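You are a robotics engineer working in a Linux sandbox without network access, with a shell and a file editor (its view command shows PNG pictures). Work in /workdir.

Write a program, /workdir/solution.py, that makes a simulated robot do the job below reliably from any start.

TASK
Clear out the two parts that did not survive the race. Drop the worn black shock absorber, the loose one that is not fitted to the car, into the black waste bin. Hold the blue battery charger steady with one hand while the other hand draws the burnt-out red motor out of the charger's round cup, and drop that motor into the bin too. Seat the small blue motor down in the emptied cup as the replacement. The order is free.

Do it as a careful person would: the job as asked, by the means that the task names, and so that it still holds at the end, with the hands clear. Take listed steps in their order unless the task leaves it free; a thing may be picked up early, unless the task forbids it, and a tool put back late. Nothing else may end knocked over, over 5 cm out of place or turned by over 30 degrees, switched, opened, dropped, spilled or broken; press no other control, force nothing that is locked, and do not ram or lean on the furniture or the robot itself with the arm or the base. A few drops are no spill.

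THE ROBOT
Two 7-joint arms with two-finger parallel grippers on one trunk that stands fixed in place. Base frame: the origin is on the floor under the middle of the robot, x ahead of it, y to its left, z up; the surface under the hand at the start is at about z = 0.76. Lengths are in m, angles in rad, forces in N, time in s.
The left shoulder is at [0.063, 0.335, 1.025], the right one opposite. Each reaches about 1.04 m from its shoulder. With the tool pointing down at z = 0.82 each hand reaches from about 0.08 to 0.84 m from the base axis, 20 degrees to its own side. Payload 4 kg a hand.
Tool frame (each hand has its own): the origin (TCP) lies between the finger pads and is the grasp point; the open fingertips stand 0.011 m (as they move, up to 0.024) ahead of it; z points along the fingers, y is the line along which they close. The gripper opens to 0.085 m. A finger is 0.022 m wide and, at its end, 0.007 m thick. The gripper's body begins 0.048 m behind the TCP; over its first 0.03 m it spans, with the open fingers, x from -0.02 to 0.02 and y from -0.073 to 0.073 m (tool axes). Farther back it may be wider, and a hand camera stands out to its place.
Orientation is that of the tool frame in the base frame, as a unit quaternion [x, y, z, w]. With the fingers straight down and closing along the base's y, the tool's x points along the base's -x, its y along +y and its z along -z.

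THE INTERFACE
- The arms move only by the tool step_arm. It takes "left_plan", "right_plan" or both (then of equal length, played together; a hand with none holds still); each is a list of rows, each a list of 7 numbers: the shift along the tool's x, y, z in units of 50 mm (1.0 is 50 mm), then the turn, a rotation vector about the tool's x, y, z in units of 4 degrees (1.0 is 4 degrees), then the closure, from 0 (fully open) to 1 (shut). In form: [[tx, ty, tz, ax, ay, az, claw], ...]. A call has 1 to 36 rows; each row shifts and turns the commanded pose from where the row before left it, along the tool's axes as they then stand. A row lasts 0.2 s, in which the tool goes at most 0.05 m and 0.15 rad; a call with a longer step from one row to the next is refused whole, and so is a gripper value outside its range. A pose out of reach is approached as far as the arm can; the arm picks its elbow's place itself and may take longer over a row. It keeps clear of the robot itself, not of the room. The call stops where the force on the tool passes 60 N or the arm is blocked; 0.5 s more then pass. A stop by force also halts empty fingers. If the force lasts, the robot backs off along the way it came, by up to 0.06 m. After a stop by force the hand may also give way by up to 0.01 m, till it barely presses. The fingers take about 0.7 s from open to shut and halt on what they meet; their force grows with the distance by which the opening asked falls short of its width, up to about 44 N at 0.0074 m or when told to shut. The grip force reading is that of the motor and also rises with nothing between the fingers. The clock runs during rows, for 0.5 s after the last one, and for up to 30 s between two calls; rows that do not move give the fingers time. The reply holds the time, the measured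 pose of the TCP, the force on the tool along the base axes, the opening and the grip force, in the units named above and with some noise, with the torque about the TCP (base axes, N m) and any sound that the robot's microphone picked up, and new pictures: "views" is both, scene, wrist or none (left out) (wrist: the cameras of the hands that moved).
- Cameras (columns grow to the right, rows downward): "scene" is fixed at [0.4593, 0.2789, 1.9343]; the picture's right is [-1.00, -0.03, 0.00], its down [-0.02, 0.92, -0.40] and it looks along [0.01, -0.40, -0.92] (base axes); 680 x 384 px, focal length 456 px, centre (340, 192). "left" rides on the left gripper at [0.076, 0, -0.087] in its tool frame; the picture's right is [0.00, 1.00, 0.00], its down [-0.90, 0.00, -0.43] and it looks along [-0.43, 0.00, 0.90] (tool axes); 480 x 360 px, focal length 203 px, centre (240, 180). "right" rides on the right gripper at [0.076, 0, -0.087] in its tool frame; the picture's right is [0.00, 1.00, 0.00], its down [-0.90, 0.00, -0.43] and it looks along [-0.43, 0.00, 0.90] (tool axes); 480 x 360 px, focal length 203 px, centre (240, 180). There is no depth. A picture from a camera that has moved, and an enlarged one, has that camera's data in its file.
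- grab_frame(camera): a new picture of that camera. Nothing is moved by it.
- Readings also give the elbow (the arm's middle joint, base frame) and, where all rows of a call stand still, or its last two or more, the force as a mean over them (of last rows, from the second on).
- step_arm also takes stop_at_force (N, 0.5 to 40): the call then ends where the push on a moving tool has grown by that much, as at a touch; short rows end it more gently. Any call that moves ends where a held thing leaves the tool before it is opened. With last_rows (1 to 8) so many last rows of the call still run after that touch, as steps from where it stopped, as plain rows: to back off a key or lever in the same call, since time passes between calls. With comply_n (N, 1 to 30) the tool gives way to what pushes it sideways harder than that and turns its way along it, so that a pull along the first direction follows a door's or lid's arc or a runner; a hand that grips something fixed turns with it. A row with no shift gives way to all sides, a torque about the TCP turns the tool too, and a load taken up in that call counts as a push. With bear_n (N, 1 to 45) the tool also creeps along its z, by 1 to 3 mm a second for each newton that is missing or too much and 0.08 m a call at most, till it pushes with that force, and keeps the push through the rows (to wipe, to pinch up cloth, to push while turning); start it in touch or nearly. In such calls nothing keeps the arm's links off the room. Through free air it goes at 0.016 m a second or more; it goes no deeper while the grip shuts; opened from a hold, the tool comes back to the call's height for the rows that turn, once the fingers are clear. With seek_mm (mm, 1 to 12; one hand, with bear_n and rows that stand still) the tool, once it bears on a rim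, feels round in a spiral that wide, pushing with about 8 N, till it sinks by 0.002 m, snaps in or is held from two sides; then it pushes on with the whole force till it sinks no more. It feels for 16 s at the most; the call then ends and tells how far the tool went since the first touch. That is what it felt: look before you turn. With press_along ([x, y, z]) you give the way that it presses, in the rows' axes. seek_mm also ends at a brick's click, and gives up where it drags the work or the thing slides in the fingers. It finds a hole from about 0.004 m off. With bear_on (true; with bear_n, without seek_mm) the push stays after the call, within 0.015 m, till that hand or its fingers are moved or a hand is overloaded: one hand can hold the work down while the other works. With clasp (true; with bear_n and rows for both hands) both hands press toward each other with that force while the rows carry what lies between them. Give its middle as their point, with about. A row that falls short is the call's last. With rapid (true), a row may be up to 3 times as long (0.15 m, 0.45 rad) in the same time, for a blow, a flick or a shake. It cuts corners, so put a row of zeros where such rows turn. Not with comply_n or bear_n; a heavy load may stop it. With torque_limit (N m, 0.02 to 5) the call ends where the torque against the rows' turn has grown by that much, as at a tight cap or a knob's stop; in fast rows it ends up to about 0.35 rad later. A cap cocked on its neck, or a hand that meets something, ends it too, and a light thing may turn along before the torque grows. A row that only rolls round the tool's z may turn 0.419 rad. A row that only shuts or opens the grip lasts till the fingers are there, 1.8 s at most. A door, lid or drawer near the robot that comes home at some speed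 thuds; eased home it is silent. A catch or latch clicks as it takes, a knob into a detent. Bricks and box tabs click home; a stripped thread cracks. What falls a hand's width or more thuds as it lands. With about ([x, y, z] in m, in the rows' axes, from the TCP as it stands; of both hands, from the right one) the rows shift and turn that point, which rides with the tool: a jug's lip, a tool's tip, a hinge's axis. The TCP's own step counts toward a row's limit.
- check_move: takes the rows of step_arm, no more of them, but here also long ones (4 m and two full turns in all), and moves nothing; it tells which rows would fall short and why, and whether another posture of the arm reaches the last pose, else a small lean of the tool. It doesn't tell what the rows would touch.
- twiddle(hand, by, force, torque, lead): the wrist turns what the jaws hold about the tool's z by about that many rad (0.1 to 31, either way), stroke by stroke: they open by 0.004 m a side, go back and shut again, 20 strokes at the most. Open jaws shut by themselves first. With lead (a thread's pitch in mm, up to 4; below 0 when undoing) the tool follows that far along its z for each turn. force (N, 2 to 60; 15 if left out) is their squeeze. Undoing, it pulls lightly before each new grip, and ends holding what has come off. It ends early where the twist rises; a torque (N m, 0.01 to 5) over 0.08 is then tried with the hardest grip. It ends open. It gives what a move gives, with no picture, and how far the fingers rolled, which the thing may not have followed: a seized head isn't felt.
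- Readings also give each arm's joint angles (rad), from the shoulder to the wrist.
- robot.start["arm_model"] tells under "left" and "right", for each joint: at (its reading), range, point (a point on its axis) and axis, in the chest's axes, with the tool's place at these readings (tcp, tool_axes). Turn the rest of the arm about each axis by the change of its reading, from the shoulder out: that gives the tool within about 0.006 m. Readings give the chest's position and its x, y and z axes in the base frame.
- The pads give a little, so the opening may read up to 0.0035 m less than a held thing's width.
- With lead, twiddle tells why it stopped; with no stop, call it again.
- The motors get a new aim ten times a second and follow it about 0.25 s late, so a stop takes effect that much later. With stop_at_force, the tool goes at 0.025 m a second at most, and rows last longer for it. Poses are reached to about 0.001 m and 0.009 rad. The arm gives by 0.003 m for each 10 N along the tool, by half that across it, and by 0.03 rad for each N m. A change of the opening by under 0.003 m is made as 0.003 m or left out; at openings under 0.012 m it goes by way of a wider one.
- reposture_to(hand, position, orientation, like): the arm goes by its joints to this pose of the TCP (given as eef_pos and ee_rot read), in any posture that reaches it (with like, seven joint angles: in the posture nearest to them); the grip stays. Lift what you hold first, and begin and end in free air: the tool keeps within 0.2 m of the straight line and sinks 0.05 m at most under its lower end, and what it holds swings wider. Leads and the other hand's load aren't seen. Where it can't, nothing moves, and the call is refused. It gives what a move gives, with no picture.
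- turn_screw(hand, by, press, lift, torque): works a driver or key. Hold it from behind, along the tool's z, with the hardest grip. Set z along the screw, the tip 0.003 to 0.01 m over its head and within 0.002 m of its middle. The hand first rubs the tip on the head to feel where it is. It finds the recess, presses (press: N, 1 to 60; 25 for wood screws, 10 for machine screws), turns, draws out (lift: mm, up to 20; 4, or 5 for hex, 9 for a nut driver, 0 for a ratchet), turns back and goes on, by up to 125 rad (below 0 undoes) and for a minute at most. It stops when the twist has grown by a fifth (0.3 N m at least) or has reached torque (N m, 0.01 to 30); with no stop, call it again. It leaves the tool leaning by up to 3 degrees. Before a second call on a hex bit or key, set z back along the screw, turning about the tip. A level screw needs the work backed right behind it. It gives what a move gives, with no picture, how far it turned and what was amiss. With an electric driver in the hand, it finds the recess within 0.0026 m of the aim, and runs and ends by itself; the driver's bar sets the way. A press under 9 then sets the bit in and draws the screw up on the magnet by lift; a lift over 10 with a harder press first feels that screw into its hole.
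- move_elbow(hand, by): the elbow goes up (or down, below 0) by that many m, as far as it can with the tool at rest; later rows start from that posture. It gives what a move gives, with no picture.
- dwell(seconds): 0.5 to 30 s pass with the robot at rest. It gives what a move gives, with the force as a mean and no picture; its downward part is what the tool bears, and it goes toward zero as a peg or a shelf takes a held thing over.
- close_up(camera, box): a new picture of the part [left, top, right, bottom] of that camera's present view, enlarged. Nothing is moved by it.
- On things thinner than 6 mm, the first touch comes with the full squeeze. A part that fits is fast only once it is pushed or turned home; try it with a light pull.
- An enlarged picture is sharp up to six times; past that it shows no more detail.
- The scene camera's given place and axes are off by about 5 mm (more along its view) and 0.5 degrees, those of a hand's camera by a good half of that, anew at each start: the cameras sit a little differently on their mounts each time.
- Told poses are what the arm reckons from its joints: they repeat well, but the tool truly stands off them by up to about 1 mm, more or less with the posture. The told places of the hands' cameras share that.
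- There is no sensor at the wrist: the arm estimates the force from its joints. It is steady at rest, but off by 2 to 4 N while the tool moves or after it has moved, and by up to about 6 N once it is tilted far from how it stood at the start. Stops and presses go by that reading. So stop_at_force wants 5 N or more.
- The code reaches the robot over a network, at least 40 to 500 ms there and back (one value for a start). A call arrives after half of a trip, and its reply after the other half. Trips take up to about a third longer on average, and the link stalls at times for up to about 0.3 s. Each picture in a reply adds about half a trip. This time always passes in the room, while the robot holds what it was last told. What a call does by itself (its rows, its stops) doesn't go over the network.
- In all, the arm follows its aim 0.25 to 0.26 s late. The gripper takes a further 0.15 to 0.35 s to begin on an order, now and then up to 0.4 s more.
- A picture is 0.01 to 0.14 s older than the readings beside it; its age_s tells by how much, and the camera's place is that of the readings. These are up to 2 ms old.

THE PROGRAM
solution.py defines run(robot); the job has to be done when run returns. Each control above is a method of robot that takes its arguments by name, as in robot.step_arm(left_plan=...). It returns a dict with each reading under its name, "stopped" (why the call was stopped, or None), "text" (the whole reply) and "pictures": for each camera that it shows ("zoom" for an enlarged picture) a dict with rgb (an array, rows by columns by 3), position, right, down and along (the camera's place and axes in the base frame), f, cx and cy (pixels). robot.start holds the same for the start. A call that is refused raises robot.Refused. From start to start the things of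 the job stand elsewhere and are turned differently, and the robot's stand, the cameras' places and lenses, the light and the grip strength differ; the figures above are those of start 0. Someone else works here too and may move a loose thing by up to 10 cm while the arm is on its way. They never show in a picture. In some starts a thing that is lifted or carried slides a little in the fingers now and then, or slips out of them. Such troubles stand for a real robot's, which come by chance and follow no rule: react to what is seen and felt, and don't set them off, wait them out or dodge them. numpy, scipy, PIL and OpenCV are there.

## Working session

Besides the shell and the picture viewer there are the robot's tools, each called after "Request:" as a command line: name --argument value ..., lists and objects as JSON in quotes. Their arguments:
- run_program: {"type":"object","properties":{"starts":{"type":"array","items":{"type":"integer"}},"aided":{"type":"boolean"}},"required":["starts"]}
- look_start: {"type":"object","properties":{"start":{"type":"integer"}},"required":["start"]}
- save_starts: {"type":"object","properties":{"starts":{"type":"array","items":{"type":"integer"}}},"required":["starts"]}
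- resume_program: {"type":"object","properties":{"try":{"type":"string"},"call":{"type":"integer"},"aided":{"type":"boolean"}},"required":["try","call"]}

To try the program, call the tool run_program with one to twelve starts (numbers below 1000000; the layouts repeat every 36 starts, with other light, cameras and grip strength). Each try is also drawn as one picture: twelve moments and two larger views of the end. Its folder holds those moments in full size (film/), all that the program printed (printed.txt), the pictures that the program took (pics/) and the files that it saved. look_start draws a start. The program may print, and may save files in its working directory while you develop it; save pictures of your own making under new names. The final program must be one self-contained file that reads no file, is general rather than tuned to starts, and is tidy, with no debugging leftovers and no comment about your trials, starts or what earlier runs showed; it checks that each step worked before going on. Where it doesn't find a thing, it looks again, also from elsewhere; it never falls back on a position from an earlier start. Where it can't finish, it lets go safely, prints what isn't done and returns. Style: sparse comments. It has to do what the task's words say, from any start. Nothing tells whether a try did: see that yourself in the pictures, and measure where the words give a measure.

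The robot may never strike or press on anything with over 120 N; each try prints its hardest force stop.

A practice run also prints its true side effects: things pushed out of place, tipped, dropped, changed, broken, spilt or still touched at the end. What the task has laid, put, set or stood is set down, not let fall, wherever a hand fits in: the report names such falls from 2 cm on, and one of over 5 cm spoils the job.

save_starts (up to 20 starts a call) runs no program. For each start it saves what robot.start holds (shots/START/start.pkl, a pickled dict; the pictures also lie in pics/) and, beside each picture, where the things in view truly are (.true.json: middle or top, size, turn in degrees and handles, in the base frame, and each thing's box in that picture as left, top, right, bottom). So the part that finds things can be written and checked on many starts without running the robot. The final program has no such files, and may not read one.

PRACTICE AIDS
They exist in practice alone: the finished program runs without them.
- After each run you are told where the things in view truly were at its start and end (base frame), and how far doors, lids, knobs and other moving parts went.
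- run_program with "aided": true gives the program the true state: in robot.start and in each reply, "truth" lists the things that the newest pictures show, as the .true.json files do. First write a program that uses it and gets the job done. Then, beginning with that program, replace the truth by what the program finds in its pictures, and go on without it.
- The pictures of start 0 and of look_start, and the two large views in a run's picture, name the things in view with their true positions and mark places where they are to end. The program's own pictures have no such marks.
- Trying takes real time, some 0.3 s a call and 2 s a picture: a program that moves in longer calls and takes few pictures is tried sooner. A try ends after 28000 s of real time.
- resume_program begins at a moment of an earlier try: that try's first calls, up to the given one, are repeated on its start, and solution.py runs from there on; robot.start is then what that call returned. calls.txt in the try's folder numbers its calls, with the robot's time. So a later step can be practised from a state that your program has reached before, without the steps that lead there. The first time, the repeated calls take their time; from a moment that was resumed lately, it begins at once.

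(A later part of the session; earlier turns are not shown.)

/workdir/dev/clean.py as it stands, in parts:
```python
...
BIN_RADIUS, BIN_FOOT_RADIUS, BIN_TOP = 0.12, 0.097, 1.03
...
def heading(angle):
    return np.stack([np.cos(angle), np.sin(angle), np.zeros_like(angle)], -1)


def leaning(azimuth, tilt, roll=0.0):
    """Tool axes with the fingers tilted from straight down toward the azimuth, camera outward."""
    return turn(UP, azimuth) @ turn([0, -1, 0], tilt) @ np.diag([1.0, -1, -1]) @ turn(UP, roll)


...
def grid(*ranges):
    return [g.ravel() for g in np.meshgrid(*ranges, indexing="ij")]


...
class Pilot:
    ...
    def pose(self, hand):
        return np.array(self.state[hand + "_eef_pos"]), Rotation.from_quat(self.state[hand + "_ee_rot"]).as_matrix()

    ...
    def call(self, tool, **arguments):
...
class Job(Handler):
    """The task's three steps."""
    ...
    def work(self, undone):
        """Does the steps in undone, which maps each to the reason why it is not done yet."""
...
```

```bash
cd /workdir; cat dev/harness.py; sed -n 1,140p dev/p1_model.py
```

```text
import pickle, time, traceback, functools
DBG = open("dbg.txt", "w")
LOG = []
def dbg(*a): print(*a, file=DBG, flush=True)
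def _f(v, k=3): return "[" + " ".join(f"{x:.{k}f}" for x in np.ravel(v)) + "]"
def _desc(r):
    z = r.rotation[:, 2]
    return f"{r.hand[0]} {_f(r.position)} az{np.degrees(np.arctan2(z[1], z[0])):.0f} t{np.degrees(np.arccos(min(1, -z[2]))):.0f}{'v' if r.rotation[2, 0] < -0.05 else ''} w{r.width * 1000:.0f} m{r.merit:.1f}"
_run = run
_S = {"truth": {}, "pics": 0, "depth": 0}
def _wrap(cls, name, show=lambda *a, **k: "", res=None):
    f = getattr(cls, name)
    @functools.wraps(f)
    def g(self, *a, **k):
        pilot = getattr(self, "pilot", self)
        dbg(" " * _S["depth"] + f"{name} {show(*a, **k)} t={pilot.state['t']:.0f}")
        _S["depth"] += 1
        try:
            r = f(self, *a, **k)
            if res: dbg(" " * _S["depth"] + "->", res(self, r, *a))
            return r
        except Trouble as e:
            if not hasattr(e, "told"): dbg(" " * _S["depth"] + "!!", type(e).__name__, e); e.told = 1
            raise
        finally:
            _S["depth"] -= 1
    setattr(cls, name, g)
def _err(name, pose):
    T = _S["truth"]
    key = {"bin": "waste bin", "charger": "battery charger", "shock": "shock absorber"}.get(name, "electric motor")
    c = pose[0] + (pose[1][:, 2] * 0.027 if name in ("red", "blue") else 0)
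    ts = T.get(key)
    s = f"{_f(c)} " + (f"yaw{np.degrees(yaw_of(pose)):.0f}" if name in ("bin", "charger") else f"ax{_f(pose[1][:, 2], 2)}")
    if not ts: return s
    t = min(ts, key=lambda t: np.linalg.norm(c - t["centre"]))
    e = (c - t["centre"]) * 1000
    return s + f" err{_f(e[:2] if name in ('bin', 'charger') else e, 1)} true yaw{t['yaw']:.0f} tilt{t['tilt']:.0f}"
_call = Pilot.call
def _loud(self, tool, **a):
    try:
        r = _call(self, tool, **a)
    except NoWay as e:
        dbg("REFUSED", e, {k: _f(v) for k, v in a.items() if k in ("position", "like")}, [_f(self.joints(h)) for h in HANDS])
        raise
    if r.get("pictures"):
        _S["pics"] += 1
        for cam, pic in r["pictures"].items():
            LOG.append(dict(n=_S["pics"], cam=a.get("camera"), zoom=cam == "zoom", pic=pic, truth=r.get("truth"), known=dict(_S["job"].sight.known), clutter=(_S["job"].sight.lumps, _S["job"].sight.cords), load=dict(self.load),
                            held=(_S["job"].hand, _S["job"].held, _S["job"].grasp), state={k: v for k, v in self.state.items() if k not in ("pictures", "text", "truth")}))
        now = {}
        for t in r.get("truth") or []:
            if "centre" in t: now.setdefault(t["name"], []).append(t)
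        _S["truth"].update(now)
    extra = [l for l in r["text"].split("\n") if l and not l.startswith(("left_", "right_", "chest", "t:", "truth", "left joints", "right joints")) and "cx and cy" not in l]
    extra = [l[:170] for l in extra if "taken" not in l]
    if extra and not r.get("pictures"): dbg(" " * _S["depth"] + "#", tool, self.state["t"], extra)
    return r
Pilot.call = _loud
for _n in ("discard", "pick_up", "close_in"): _wrap(Job, _n, lambda n, *a: n)
for _n in ("seat_blue", "draw_red", "throw_away", "put_down", "hover", "push_out"): _wrap(Job, _n)
_wrap(Job, "carry", res=lambda s, r, *a: f"{_f(s.pilot.aim[s.hand][0])} tilt {np.degrees(np.arccos(-s.pilot.aim[s.hand][1][2, 2].clip(-1, 1))):.0f}")
_wrap(Job, "lower_into_bin", res=lambda s, r, *a: _f(s.pilot.aim[s.hand][0]))
_wrap(Job, "lower_into_cup", res=lambda s, r, *a: f"{r} base {_f(s.pilot.pose(s.hand)[0] + s.pilot.pose(s.hand)[1] @ s.grasp[0], 4)} F{_f(s.pilot.force(s.hand), 1)}")
_wrap(Job, "pinch", lambda n, r, *a: _desc(r), lambda s, _, n, r, *a: f"width {s.pilot.width(r.hand):.4f}")
_wrap(Job, "come_to", lambda r: _desc(r))
_wrap(Pilot, "park", lambda h, *a: h)
_wrap(Sight, "search", lambda n: n)
_wrap(Sight, "orient", res=lambda s, r: f"bench {_f(s.known['bench'][0])} {np.degrees(yaw_of(s.known['bench'])):.0f} " + " ".join(_err(n, p) for n, p in s.known.items() if n != "bench"))
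_wrap(Sight, "look_down_on", lambda p: _f(p), lambda s, r, *a: r)
_wrap(Sight, "in_hand", res=lambda s, r, h, n, g, v: f"pic{_S['pics']} moved {_f((r[0] - g[0]) * 1000, 1)} " + _err(n, (s.pilot.pose(h)[0] + s.pilot.pose(h)[1] @ r[0], s.pilot.pose(h)[1] @ r[1])))
_note, _forget, _detect, _review = Sight.note, Sight.forget, Sight.detect, Sight.review
def _n(self, name, pose): dbg(" " * _S["depth"] + f"= {name} pic{_S['pics']}", _err(name, pose)); _note(self, name, pose)
def _g(self, name):
    if name in self.known: dbg(" " * _S["depth"] + f"forget {name} pic{_S['pics']}")
    _forget(self, name)
def _d(self, name, hand, view):
    r = _detect(self, name, hand, view)
    if not r: dbg(" " * _S["depth"] + f"NOT SEEN {name} pic{_S['pics']}")
    return r
_clutter = Sight.note_clutter
def _r(self, view):
    was = self.lumps; _clutter(self, view)
    if was.shape != self.lumps.shape and len(self.lumps): dbg(" " * _S["depth"] + f"lumps {len(self.lumps)} {_f(self.lumps.min(0))} {_f(self.lumps.max(0))} cords {len(self.cords)}")
Sight.note, Sight.forget, Sight.detect, Sight.note_clutter = _n, _g, _d, _r
_init = Job.__init__
def _i(self, robot):
    _init(self, robot); _S["job"] = self
    for h in HANDS:
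        if self.pilot.width(h) < 0.08: self.pilot.grip(h, OPEN)
Job.__init__ = _i
def run(robot):
    try:
        _run(robot)
    except Exception:
        dbg(traceback.format_exc()); print("CRASH", traceback.format_exc()[-300:])
    finally:
        s = _S["job"].sight
        dbg("end t", _S["job"].pilot.state["t"], "cpu", round(time.process_time()))
        pickle.dump(dict(log=LOG, white=s.white, mount=s.mount, start={k: v for k, v in robot.start.items() if k != "pictures"}), open("log.pkl", "wb"))
"""Bins the worn shock absorber and the red motor, and seats the blue motor in the charger's cup."""
import contextlib
import itertools

import cv2
import numpy as np
from scipy.sparse.csgraph import dijkstra
from scipy.spatial.transform import Rotation

HANDS = ("left", "right")
UP = np.array([0.0, 0.0, 1.0])
TABLE_Z, BOARD_Z, PLATE_Z = 0.76, 0.773, 0.765
OPEN = 0.085
CAMERA = np.array([0.076, 0.0, -0.087])
NAMES = {"red": "red motor", "blue": "blue motor", "shock": "shock absorber", "bin": "waste bin",
         "charger": "charger", "bench": "bench"}

BIN_RADIUS, BIN_FOOT_RADIUS, BIN_TOP = 0.12, 0.097, 1.03
MOTOR_RADIUS, MOTOR_CAN, MOTOR_SHAFT = 0.018, 0.05, 0.066
SHOCK_RADIUS, SHOCK_LENGTH = 0.008, 0.061

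# The charger, in its own frame.
DECK_Z, CUP_FLOOR_Z, CUP_RIM_Z, TRAY_RIM_Z = 0.8, 0.802, 0.82, 0.812
DECK = (-0.085, 0.085, -0.075, 0.075)
CUP, DIAL, KEY = np.array([[0.055, -0.022], [-0.045, -0.055], [0.005, -0.056]])
TRAY_WALLS = ((-0.075, 0.075, 0.008, 0.012), (-0.075, 0.075, 0.064, 0.068),
              (-0.075, -0.071, 0.008, 0.068), (0.071, 0.075, 0.008, 0.068))

# The bench, from the middle of its pit board. Solids are (x0, x1, y0, y1, top).
TABLE = (-0.71, 0.13, -1.5, 0.585)
BOARD, PLATE, BOARD_YAW = (-0.13, 0.13, -0.164, 0.164), (-0.333, 0.1, -0.515, -0.182), 0.038
# The ends of each edge of the dark mat under the car, and the direction of its lighter side.
MAT_EDGES = np.array([[(-0.255, -0.1785), (-0.11, -0.17), (0, 1)], [(-0.11, -0.17), (0.02, -0.1682), (0, 1)],
                      [(-0.2668, -0.184), (-0.268, -0.21), (-1, 0)], [(0.0342, -0.184), (0.0342, -0.24), (1, 0)]])
CALIPER = ((-0.005, 0.06, -0.11, -0.03, 0.812), (-0.04, 0.0, -0.052, -0.022, 0.806), (-0.069, -0.04, -0.035, -0.011, 0.806))
FIXTURES = (
    (-0.046, 0.126, 0.191, 0.596, 1.06),  # drawer cabinet
    (0.054, 0.128, -0.136, 0.042, 0.83), (0.07, 0.112, -0.136, 0.042, 0.95),  # tool stand
    (-0.032, 0.015, -0.136, -0.07, 0.78),  # small parts
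    (-0.275, -0.205, -0.43, -0.24, 0.826), (-0.012, 0.06, -0.452, -0.262, 0.826),  # car
    (-0.315, 0.065, -0.39, -0.28, 0.864), (-0.21, 0.0, -0.42, -0.25, 0.79),
    (-0.075, 0.04, -0.63, -0.57, 1.03), (-0.158, -0.112, -0.63, -0.585, 0.872),  # bottles
    (-0.25, -0.19, -0.632, -0.572, 0.82), (-0.41, -0.29, -0.72, -0.568, 0.784),  # cup, packs
    (-0.68, -0.465, -0.718, -0.548, 0.785), (-0.7, 0.13, -1.5, -0.74, 0.9),  # scale, far tools
    (-0.335, -0.195, 0.222, 0.365, 0.793), (-0.425, -0.36, 0.195, 0.428, 0.777),  # sponge, brush
    (-0.365, -0.115, 0.405, 0.59, 0.764),  # cloth
)
LAMP_RING = (-0.068, -0.446, 0.11, 1.225, 1.265)
LAMP_ARM = ((0.06, -0.56, 0.77), (0.088, -0.601, 1.056), (0.2, -0.471, 1.27), (0.03, -0.455, 1.25))


def unit(v):
    return v / np.linalg.norm(v, axis=-1, keepdims=True)


def turn(axis, angle):
    return Rotation.from_rotvec(np.multiply.outer(angle, axis)).as_matrix()


def heading(angle):
    return np.stack([np.cos(angle), np.sin(angle), np.zeros_like(angle)], -1)


def leaning(azimuth, tilt, roll=0.0):
    """Tool axes with the fingers tilted from straight down toward the azimuth, camera outward."""
    return turn(UP, azimuth) @ turn([0, -1, 0], tilt) @ np.diag([1.0, -1, -1]) @ turn(UP, roll)


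def upright(x, y, z, yaw=0.0):
    """A pose is a position and a rotation."""
    return np.array([x, y, z]), turn(UP, yaw)


def yaw_of(pose):
    return np.arctan2(pose[1][1, 0], pose[1][0, 0])


def placed(pose, xy):
    return np.asarray(xy) @ pose[1][:2, :2].T + pose[0][:2]


def local(pose, points):
    return (points[..., :2] - pose[0][:2]) @ pose[1][:2, :2]


def ramp(x, zero, one):
    return np.clip((x - zero) / (one - zero), 0, 1)


def grid(*ranges):
    return [g.ravel() for g in np.meshgrid(*ranges, indexing="ij")]


def within(rect, xy, margin=0.0):
    x, y = xy[..., 0], xy[..., 1]
    return (x > rect[0] - margin) & (x < rect[1] + margin) & (y > rect[2] - margin) & (y < rect[3] + margin)


def box(pose, x0, x1, y0, y1, top, bottom=0.7):
    middle = placed(pose, [(x0 + x1) / 2, (y0 + y1) / 2])
    return [*middle, yaw_of(pose), (x1 - x0) / 2, (y1 - y0) / 2, 0.0, bottom, top]


def post(xy, radius, top, bottom=0.7):
    return [xy[0], xy[1], 0.0, 0.0, 0.0, radius, bottom, top]


def distance_to(solids, points):
    """Distance from each point to the nearest of the upright boxes, posts and tubes (radius below 0)."""
    x, y, z = (np.ascontiguousarray(points[..., i], np.float32) for i in range(3))
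    nearest = np.full(x.shape, 9.0, np.float32)
    for cx, cy, yaw, hx, hy, radius, bottom, top in np.asarray(solids, np.float32):
        c, s, dx, dy = np.cos(yaw), np.sin(yaw), x - cx, y - cy
        u, v = np.abs(c * dx + s * dy) - hx, np.abs(c * dy - s * dx) - hy
        side = np.sqrt(np.maximum(u, 0) ** 2 + np.maximum(v, 0) ** 2) + np.minimum(np.maximum(u, v), 0) - abs(radius)
        side = side if radius >= 0 else np.abs(side) - 0.012
        over = np.maximum(z - top, bottom - z)
        outside = np.sqrt(np.maximum(side, 0) ** 2 + np.maximum(over, 0) ** 2)
        np.minimum(nearest, outside + np.minimum(np.maximum(side, over), 0), out=nearest)
    return nearest


def board_of(bench):
    return bench[0], bench[1] @ turn(UP, BOARD_YAW)


def bench_solids(pose):
    board = np.add(BOARD, [-0.002, 0.002, -0.002, 0.002])
    solids = [box(pose, *TABLE, TABLE_Z), box(board_of(pose), *board, BOARD_Z), box(board_of(pose), *PLATE, PLATE_Z)]
    solids += [box(pose, *fixture) for fixture in FIXTURES + CALIPER]
    solids.append(post(placed(pose, LAMP_RING[:2]), LAMP_RING[2], LAMP_RING[4], LAMP_RING[3]))
    for a, b in itertools.pairwise(np.array(LAMP_ARM)):
        solids += [post(placed(pose, p[:2]), 0.03, p[2] + 0.03, p[2] - 0.03) for p in np.linspace(a, b, 6)[1:]]
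    return solids


def bin_solids(pose):
    return [post(pose[0], BIN_RADIUS + 0.004, BIN_TOP, 0.88), post(pose[0], 0.112, 0.88, 0.82), post(pose[0], 0.104, 0.82)]
```

```bash
cd /workdir; sed -n 140,291p dev/p1_model.py; cat dev/p2_pilot.py
```

```text
def bin_wall_solids(pose):
    return [post(pose[0], -0.117, BIN_TOP + 0.005, 0.97), post(pose[0], -0.112, 0.97, 0.9), post(pose[0], -0.106, 0.9)]


def charger_solids(pose):
    return [box(pose, *DECK, DECK_Z), *(box(pose, *wall, TRAY_RIM_Z) for wall in TRAY_WALLS),
            post(placed(pose, CUP), 0.024, CUP_RIM_Z), post(placed(pose, DIAL), 0.014, 0.82),
            post(placed(pose, KEY), 0.012, 0.81)]


def motor_solids(pose):
    base, axis = pose[0], pose[1][:, 2]
    if axis[2] > 0.95:
        return [post(base, MOTOR_RADIUS, base[2] + MOTOR_CAN), post(base, 0.005, base[2] + MOTOR_SHAFT)]
    level, run = upright(*base, np.arctan2(axis[1], axis[0])), np.hypot(*axis[:2])
    top = base[2] + MOTOR_RADIUS * run + max(0, axis[2]) * MOTOR_CAN
    return [box(level, 0, MOTOR_CAN * run, -MOTOR_RADIUS, MOTOR_RADIUS, top - 0.008),
            box(level, 0, MOTOR_CAN * run, -0.012, 0.012, top)]


def shock_solids(pose):
    return [post(pose[0] + pose[1][:, 2] * along, radius, pose[0][2] + radius) for along, radius in
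            ((-0.027, 0.003), (-0.016, 0.008), (-0.008, 0.007), (0, 0.007), (0.008, 0.007), (0.014, 0.007), (0.027, 0.003))]


SOLIDS = {"bench": bench_solids, "bin": bin_solids, "charger": charger_solids,
          "red": motor_solids, "blue": motor_solids, "shock": shock_solids}


def tip_reach(width):
    """How far the fingertips stand ahead of the TCP at this opening."""
    return np.sqrt(0.0575 ** 2 - (0.037 - (OPEN - width) / 2) ** 2) - 0.033


def hand_balls(width):
    """The hand as balls (x, y, z, radius, wanted clearance) in the tool frame."""
    half, tip, swing = width / 2, tip_reach(width), 0.8 * (1 - width / OPEN)
    knuckle = np.array([0.0306 + 0.0315 * np.cos(swing), -0.092 + 0.0315 * np.sin(swing)])
    joint = np.array([half + 0.024, tip - 0.052])
    finger = [(x, half + 0.004, tip - back, 0.004, 0.0) for x in (-0.007, 0.007) for back in (0.004, 0.014)]
    finger += [(x, half + 0.007, tip - 0.028, 0.008, 0.002) for x in (-0.005, 0.005)]
    finger += [(0, half + 0.011, tip - 0.046, 0.014, 0.003), (0, 0.02, -0.072, 0.025, 0.004)]
    finger += [(0, *p, 0.011, 0.004) for p in (joint, (joint + knuckle) / 2, knuckle)]
    balls = finger + [(x, -y, z, r, c) for x, y, z, r, c in finger]
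    balls += [(0, 0, z, 0.042, 0.008) for z in (-0.127, -0.165, -0.2, -0.235, -0.27)]
    balls += [(-0.04, 0, -0.102, 0.025, 0.006), (0.081, 0, -0.101, 0.022, 0.006)]
    balls += [(0.064, y, -0.156, 0.021, 0.008) for y in (-0.03, 0, 0.03)]
    return np.array(balls)


class Arm:
    """Kinematics of one arm, for many postures at once."""

    def __init__(self, model, chest, axes):
        self.at, self.limits = np.array(model["at"]), np.array(model["range"])
        self.points = np.array(model["point"]) @ axes + chest
        self.axes = unit(np.array(model["axis"]) @ axes)
        self.tcp = np.array(model["tcp"]) @ axes + chest
        self.tool = Rotation.from_matrix((np.array(model["tool_axes"]) @ axes).T).as_matrix()
        self.skew = np.cross(np.eye(3)[None], self.axes[:, None])
        self.shoulder = self.points[1]

    def forward(self, q):
        """TCP, tool axes, joint points and joint axes."""
        angle = (np.atleast_2d(q) - self.at)[..., None, None]
        spins = np.eye(3) + np.sin(angle) * self.skew + (1 - np.cos(angle)) * (self.skew @ self.skew)
        points, axes = np.empty((2, len(angle), 7, 3))
        points[:, 0], axes[:, 0], frame = self.points[0], self.axes[0], spins[:, 0]
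        for j in range(1, 7):
            points[:, j] = points[:, j - 1] + frame @ (self.points[j] - self.points[j - 1])
            axes[:, j] = frame @ self.axes[j]
            frame = frame @ spins[:, j]
        return points[:, 6] + frame @ (self.tcp - self.points[6]), frame @ self.tool, points, axes

    def inverse(self, q, position, rotation, rounds, damping=1e-5):
        """Least joint motion from q toward the poses, as the robot does it; also tells which are reached."""
        for done in range(rounds + 1):
            p, r, points, axes = self.forward(q)
            twist = Rotation.from_matrix(rotation @ r.transpose(0, 2, 1)).as_rotvec()
            error = np.hstack([position - p, twist])
            if done == rounds:
                return q, (np.linalg.norm(error[:, :3], axis=1) < 0.001) & (np.linalg.norm(twist, axis=1) < 0.01)
            jt = np.concatenate([np.cross(axes, p[:, None] - points), axes], 2)
            step = (jt @ np.linalg.solve(jt.transpose(0, 2, 1) @ jt + damping * np.eye(6), error[..., None]))[..., 0]
            step *= np.minimum(1, 0.5 / (np.abs(step).max(1, keepdims=True) + 1e-9))
            q = np.clip(q + step, *self.limits.T)

    def postures(self, position, rotation, swivels=(-0.8, 0.0, 0.8)):
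        """Elbow-up postures that reach the poses, and the index of the pose that each belongs to."""
        wrist = position - 0.31 * rotation[:, :, 2] - self.shoulder
        span = np.linalg.norm(wrist, axis=1)
        near = np.flatnonzero((span < 0.732) & (span > 0.26))
        if not len(near):
            return np.empty((0, 7)), near
        index = np.repeat(near, 2 * len(swivels))
        swivel = np.tile(np.repeat(swivels, 2), len(near))
        wrist, span = wrist[index], span[index]
        line = wrist / span[:, None]
        side = unit(np.cross(line, UP))
        out = np.cross(side, line) * np.cos(swivel)[:, None] + side * np.sin(swivel)[:, None]
        along = (0.4208 ** 2 - 0.3143 ** 2 + span ** 2) / (2 * span)
        elbow = line * along[:, None] + out * np.sqrt(0.4208 ** 2 - along ** 2)[:, None]
        q = np.tile([0.0, 0.6, 0.0, 1.0, 0.0, 1.0, 0.0], (len(index), 1))
        q[1::2, 5] = -1.0
        links = (unit(elbow), unit(wrist - elbow), rotation[index, :, 2])
        for j, link in zip((0, 2, 4), links):
            for k in (j, j + 1):
                _, r, points, axes = self.forward(q)
                now = r[:, :, 2] if j == 4 else points[:, j + 3] - points[:, j + 1]
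                q[:, k] += angle_about(axes[:, k], now, link)
        _, r, _, axes = self.forward(q)
        q[:, 6] += angle_about(axes[:, 6], r[:, :, 0], rotation[index, :, 0])
        q = np.clip((q + np.pi) % (2 * np.pi) - np.pi, *self.limits.T)
        q, reached = self.inverse(q, position[index], rotation[index], 5, 1e-4)
        return q[reached], index[reached]

    def follow(self, q, positions, rotations):
        """Postures (posture, step, joint) along tool paths, and which paths can be followed."""
        trail, good = [], np.ones(len(q), bool)
        for k in range(positions.shape[1]):
            after, reached = self.inverse(q, positions[:, k], rotations[:, k], 2)
            good &= reached & (np.abs(after - q).max(1) < 0.45)
            q = after
            trail.append(q)
        return np.stack(trail, 1), good

    def slack(self, q):
        """Distance from the nearest joint limit."""
        return np.minimum(q - self.limits[:, 0], self.limits[:, 1] - q).min(-1)

    def body(self, q, balls):
        """Centres, radii and wanted clearances of the balls that stand for the arm and its hand."""
        p, r, points, _ = self.forward(q)
        shoulder, elbow, wrist = points[:, 1, None], points[:, 3, None], points[:, 5, None]
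        upper = shoulder + (elbow - shoulder) * np.linspace(0.2, 1, 8)[:, None]
        fore = elbow + (wrist - elbow) * np.linspace(0.15, 1, 7)[:, None]
        hand = p[:, None] + balls[:, :3] @ r.transpose(0, 2, 1)
        radii = np.r_[[0.053] * 6, 0.058, 0.066, 0.056, [0.046] * 4, 0.05, 0.056, balls[:, 3]]
        return np.concatenate([upper, fore, hand], 1), radii, np.r_[[0.012] * 15, balls[:, 4]]


def angle_about(axis, a, b):
    a, b = (v - axis * (v * axis).sum(-1, keepdims=True) for v in (a, b))
    return np.arctan2((np.cross(a, b) * axis).sum(-1), (a * b).sum(-1))


def gap_between(centres, radii, other, other_radii):
    """Least distance between each of many sets of balls and one other set."""
    a, b = centres.astype(np.float32), other.astype(np.float32)
    square = (a * a).sum(-1)[..., None] + (b * b).sum(-1) - 2 * a @ b.T
    return ((np.sqrt(np.maximum(square, 0)) - other_radii.astype(np.float32)).min(-1) - radii).min(-1)


class Trouble(Exception):
    """A step that did not work; it may be tried anew."""


class NoWay(Trouble):
    """No clear move was found, and none was made."""


class Missing(Trouble):
    """A thing was searched for in vain."""


class Upset(Trouble):
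    """The thing was moved, or has slipped out of the fingers."""


def other(hand):
    return HANDS[hand == "left"]


def between(p0, r0, p1, r1, shares):
    """Poses (pose, step) at these shares of the straight way from one pose to another."""
    p0, p1 = np.broadcast_arrays(np.atleast_2d(p0), np.atleast_2d(p1))
    r0, r1 = (np.array(np.broadcast_to(r, (len(p0), 3, 3))) for r in (r0, r1))
    twist = Rotation.from_matrix(r0.transpose(0, 2, 1) @ r1).as_rotvec()[:, None] * shares[:, None]
    turned = Rotation.from_rotvec(twist.reshape(-1, 3)).as_matrix().reshape(len(p0), -1, 3, 3)
    return p0[:, None] + (p1 - p0)[:, None] * shares[:, None], r0[:, None] @ turned


def joint_line(a, b):
    return np.linspace(a, b, int(np.max(np.abs(b - a) * [1, 1, 0.8, 0.8, 0.5, 0.5, 0.2]) / 0.025) + 2)


class Pilot:
    """Moves the arms clear of the room and of each other."""

    def __init__(self, robot):
        self.robot, self.state = robot, robot.start
        chest, axes = np.array(self.state["chest position"]), np.array(self.state["chest axes"])
        self.arms = {h: Arm(robot.start["arm_model"][h], chest, axes) for h in HANDS}
        self.aim = {h: self.pose(h) for h in HANDS}
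        self.claw = dict.fromkeys(HANDS, 0.0)
        self.load = {h: np.empty((0, 5)) for h in HANDS}
        self.busy = None
        self.trunk = [post(self.arms[h].points[0], 0.045, 1.0) for h in HANDS]
        self.trunk += [post(chest[:2] - [0.08, 0], 0.05, 1.9), post(chest[:2] - [0.03, 0], 0.13, 1.9, 1.58)]
        self.random = np.random.default_rng(0)

    def pose(self, hand):
        return np.array(self.state[hand + "_eef_pos"]), Rotation.from_quat(self.state[hand + "_ee_rot"]).as_matrix()

    def joints(self, hand):
        return np.array(self.state[hand + "_joint angles"])

    def width(self, hand):
        return float(np.clip(self.state[hand + "_width"], 0, OPEN))

    def force(self, hand):
        return np.array(self.state[hand + "_force"])

    def balls(self, hand):
        return np.vstack([hand_balls(self.width(hand)), self.load[hand]])

    def body(self, hand, q=None):
        return self.arms[hand].body(self.joints(hand) if q is None else q, self.balls(hand))

    def clearance(self, hand, q, solids, balls=None, both=None):
        """Room to spare in each posture. The other arm counts when it is busy, or as told."""
        flat = np.reshape(q, (-1, 7))
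        centres, radii, wanted = self.arms[hand].body(flat, self.balls(hand) if balls is None else balls)
        spare = (distance_to(solids, centres) - radii - wanted).min(1)
        spare = np.minimum(spare, (distance_to(self.trunk, centres[:, 8:]) - radii[8:]).min(1) - 0.02)
        if self.busy == other(hand) if both is None else both:
            mate, mate_radii, _ = self.body(other(hand))
            spare = np.minimum(spare, gap_between(centres, radii, mate[0], mate_radii) - 0.012)
        return spare.reshape(np.shape(q)[:-1])

    def call(self, tool, **arguments):
        try:
            reply = getattr(self.robot, tool)(**arguments)
        except self.robot.Refused as refusal:
            raise NoWay(f"{tool} was refused: {refusal}") from None
        if "left_eef_pos" in reply:
            self.state = reply
        return reply

    def rows(self, hand, positions, rotations, **options):
        """Steps through the poses, a row each. Returns why it stopped early, if it did."""
        for first in range(0, len(positions), 36):
            (p, r), plan = self.aim[hand], []
            for p1, r1 in zip(positions[first:first + 36], rotations[first:first + 36]):
                twist = np.degrees(Rotation.from_matrix(r.T @ r1).as_rotvec()) / 4
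                plan.append([float(v) for v in (*(r.T @ (p1 - p) / 0.05), *twist, self.claw[hand])])
                p, r = p1, r1
            stopped = self.call("step_arm", **{hand + "_plan": plan}, views="none", **options)["stopped"]
            adrift = np.linalg.norm(self.pose(hand)[0] - p) > 0.003 and np.linalg.norm(self.force(hand)) < 8
            short = "short" in self.state["text"]
            self.aim[hand] = self.pose(hand) if stopped or short or adrift or "bear_n" in options else (p, r)
            if stopped:
                return stopped
        return None

    def glide(self, hand, stations, pace=0.03, **options):
        """Straight moves through (position, rotation) stations, eased at their ends."""
        positions, rotations = [], []
        for (p0, r0), (p1, r1) in itertools.pairwise([self.aim[hand], *stations]):
            length = max(np.linalg.norm(p1 - p0) / pace, Rotation.from_matrix(r0.T @ r1).magnitude() / 0.11)
            count = int(1.3 * length) + 1
            shares = np.arange(1, count + 1) / count
            p, r = between(p0, r0, p1, r1, shares - 0.3 * np.sin(2 * np.pi * shares) / (2 * np.pi))
            positions += list(p[0])
            rotations += list(r[0])
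        return self.rows(hand, positions, rotations, **options)

    def shift(self, hand, by, pace=0.03, **options):
        return self.glide(hand, [(self.aim[hand][0] + by, self.aim[hand][1])], pace, **options)

    def stay(self, hand, count=1, **options):
        return self.rows(hand, [self.aim[hand][0]] * count, [self.aim[hand][1]] * count, **options)

    def grip(self, hand, width):
        self.claw[hand] = float(1 - width / OPEN)
        self.stay(hand)
        return self.width(hand)

    def bear(self, hand, force, count=4, **options):
        down = [float(v) for v in self.aim[hand][1].T @ -UP]
        return self.stay(hand, count, bear_n=force, press_along=down, **options)

    def route(self, hand, goal, solids, both):
        """Joint-space corners of a clear way to the goal posture, or None."""
        arm, start = self.arms[hand], self.joints(hand)
        nodes = start + (goal - start) * self.random.uniform(0, 1, (900, 1))
        nodes += self.random.normal(size=nodes.shape) * self.random.uniform(0.05, 0.7, (900, 1))
        nodes[:, 1] -= self.random.uniform(0, 0.4, 900)
        nodes = nodes[arm.slack(nodes) > 0.1]
        room = self.clearance(hand, nodes, solids, both=both)
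        ends = self.clearance(hand, [start, goal], solids, both=both)
        for margin in (0.035, 0.015, 0.0):
            corners = np.vstack([start, goal, nodes[room > margin + 0.01][:250]])
            cost = np.linalg.norm((corners[:, None] - corners) * [1, 1, 0.7, 0.7, 0.4, 0.4, 0.2], axis=2) + 0.15
            tried = {}
            for _ in range(120):
                before = dijkstra(cost, indices=1, return_predecessors=True)[1]
                if before[0] < 0:
                    break
                way = [0]
                while way[-1] != 1:
                    way.append(before[way[-1]])
                for edge in itertools.pairwise(way):
                    if edge not in tried:
                        line = joint_line(*corners[list(edge)])
                        off = np.linalg.norm(line[:, None] - corners[:2], axis=2)
                        wanted = np.minimum(margin, (ends - 0.003 + 0.04 * off).min(1))
                        tried[edge] = np.all(self.clearance(hand, line, solids, both=both) >= wanted)
                    if not tried[edge]:
                        cost[edge] = cost[edge[::-1]] = 0
                        break
                else:
                    return corners[way]
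        return None

    def swing(self, hand, a, b, depth=0):
        """Goes from posture a to b by the joints, in halves where that is too wide a move for one call."""
        p, r, _, _ = self.arms[hand].forward(np.linspace(a, b, 15))
        stray = np.linalg.norm(p - np.linspace(p[0], p[-1], 15), axis=1).max()
        if depth == 4 or (stray < 0.1 and p[:, 2].min() > min(p[0, 2], p[-1, 2]) - 0.03):
            try:
                stopped = self.call("reposture_to", hand=hand, position=p[-1].tolist(), like=b.tolist(),
                                    orientation=Rotation.from_matrix(r[-1]).as_quat().tolist())["stopped"]
            except NoWay:
                if depth == 4:
                    raise
            else:
                self.aim[hand] = self.pose(hand) if stopped else (p[-1], r[-1])
                if stopped:
                    raise Trouble(f"the {hand} arm was stopped: {stopped}")
                return
        self.swing(hand, a, (a + b) / 2, depth + 1)
        self.swing(hand, (a + b) / 2, b, depth + 1)

    def travel(self, hand, goal, solids, then=()):
        """Goes to a posture through free air; the other arm makes way for that and for the postures in then."""
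        ahead = np.reshape([goal, *then], (-1, 7))
        way = None
        if self.busy == other(hand) or self.clearance(hand, ahead, solids[:0], both=True).min() > 0.05:
            way = self.route(hand, goal, solids, True)
        if way is None and self.busy is None:
            way = self.route(hand, goal, solids, False)
            if way is not None:
                swept = np.vstack([joint_line(a, b) for a, b in itertools.pairwise(way)] + [ahead])
                self.make_way(other(hand), swept, solids)
        if way is None:
            raise NoWay(f"there is no clear way for the {hand} arm")
        for a, b in itertools.pairwise(way):
            self.swing(hand, a, b)

    def make_way(self, hand, swept, solids):
        """Parks this arm, if it is in the way of the postures that the other one is going to pass."""
        mate, radii, _ = self.body(other(hand), swept[np.linspace(0, len(swept) - 1, 24).astype(int)])
        mate = mate.reshape(-1, 3), np.tile(radii, 24)
        if gap_between(*self.body(hand)[:2], *mate)[0] < 0.04:
            self.park(hand, solids, mate)

    def park(self, hand, solids, mate=None):
        """Raises the hand beside its shoulder, away from the other arm or from the balls in mate."""
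        arm, side = self.arms[hand], 1 if hand == "left" else -1
        if mate is None:
            centres, radii, _ = self.body(other(hand))
            mate = centres[0], radii
        bearing, reach, height, spin, tilt = grid(side * np.radians(np.arange(-20, 121, 20)), [0.28, 0.38], [1.2, 1.3, 1.4],
                                                  np.radians([-120, -60, 0, 60, 120]), [0, 0.6])
        spots = arm.shoulder * [1, 1, 0] + heading(bearing) * (reach + 0.3 * tilt)[:, None] + UP * height[:, None]
        q, _ = arm.postures(spots, leaning(bearing, tilt, spin), (0.0, -0.6 * side, 0.6 * side))
        room = np.minimum(gap_between(*self.body(hand, q)[:2], *mate), self.clearance(hand, q, solids, both=True))
        merit = 20 * np.minimum(room, 0.12) - np.linalg.norm((q - self.joints(hand)) * 0.5, axis=1)
        good = np.flatnonzero((room > 0.025) & (arm.slack(q) > 0.1))
        for share in np.linspace(0.2, 0.9, 6) if len(good) else ():
            midway = self.joints(hand) + (q[good] - self.joints(hand)) * share
            merit[good] += 25 * np.minimum(self.clearance(hand, midway, solids, both=True), 0)
        for k in good[np.argsort(-merit[good])][:40:8]:
            way = self.route(hand, q[k], solids, True)
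            if way is not None:
                for a, b in itertools.pairwise(way):
                    self.swing(hand, a, b)
                return
        raise NoWay(f"the {hand} arm cannot make way")
```

```bash
cd /workdir; mkdir -p /tmp/e; cat > dev/exp_far.py <<'E'


TILTS = np.r_[0, 15, 30, 45, 50, 55, 60, 65, 75, 90]
def _dp(self):
    azimuth, tilt, roll, inward = grid(np.radians(np.arange(-180, 180, 15)), np.radians(TILTS), [0, np.pi], [0, 0.025, 0.05])
    position = np.r_[self.sight.known["bin"][0][:2], BIN_TOP + 0.07] - heading(azimuth) * inward[:, None]
    return position, leaning(azimuth, tilt, roll), -25 * inward - 3 * np.maximum(tilt - 0.15, 0) - 6 * np.maximum(tilt - 0.9, 0)
Job.drop_poses = _dp
_lib = Job.lower_into_bin
def _l(self, lowest):
    _lib(self, lowest)
    p, r = self.pilot.pose(self.hand)
    mid = p + r @ (self.grasp[0] + self.grasp[1][:, 2] * 0.025)
    print("DROP", self.held, self.hand, "tilt %.0f" % np.degrees(np.arccos(-r[2, 2])), "mid", np.round(mid - np.r_[self.sight.known["bin"][0][:2], 0], 3), "axis", np.round(r @ self.grasp[1][:, 2], 2))
Job.lower_into_bin = _l
def run(robot):
    job = Job(robot)
    job.work({"red": ""})
    t = lambda s: [np.array(x["centre"]) for x in s["truth"] if x["name"] == "waste bin"][0]
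    print("SHIFT", np.round(t(job.pilot.call("grab_frame", camera="scene")) - t(robot.start), 3))
E
cat dev/clean.py dev/exp_far.py > solution.py; python -m py_compile solution.py; rm -rf __pycache__; python -c "
print([8+36*k for k in range(100,106)],[17+36*k for k in range(100,106)])"
```

```text
[3608, 3644, 3680, 3716, 3752, 3788] [3617, 3653, 3689, 3725, 3761, 3797]
```

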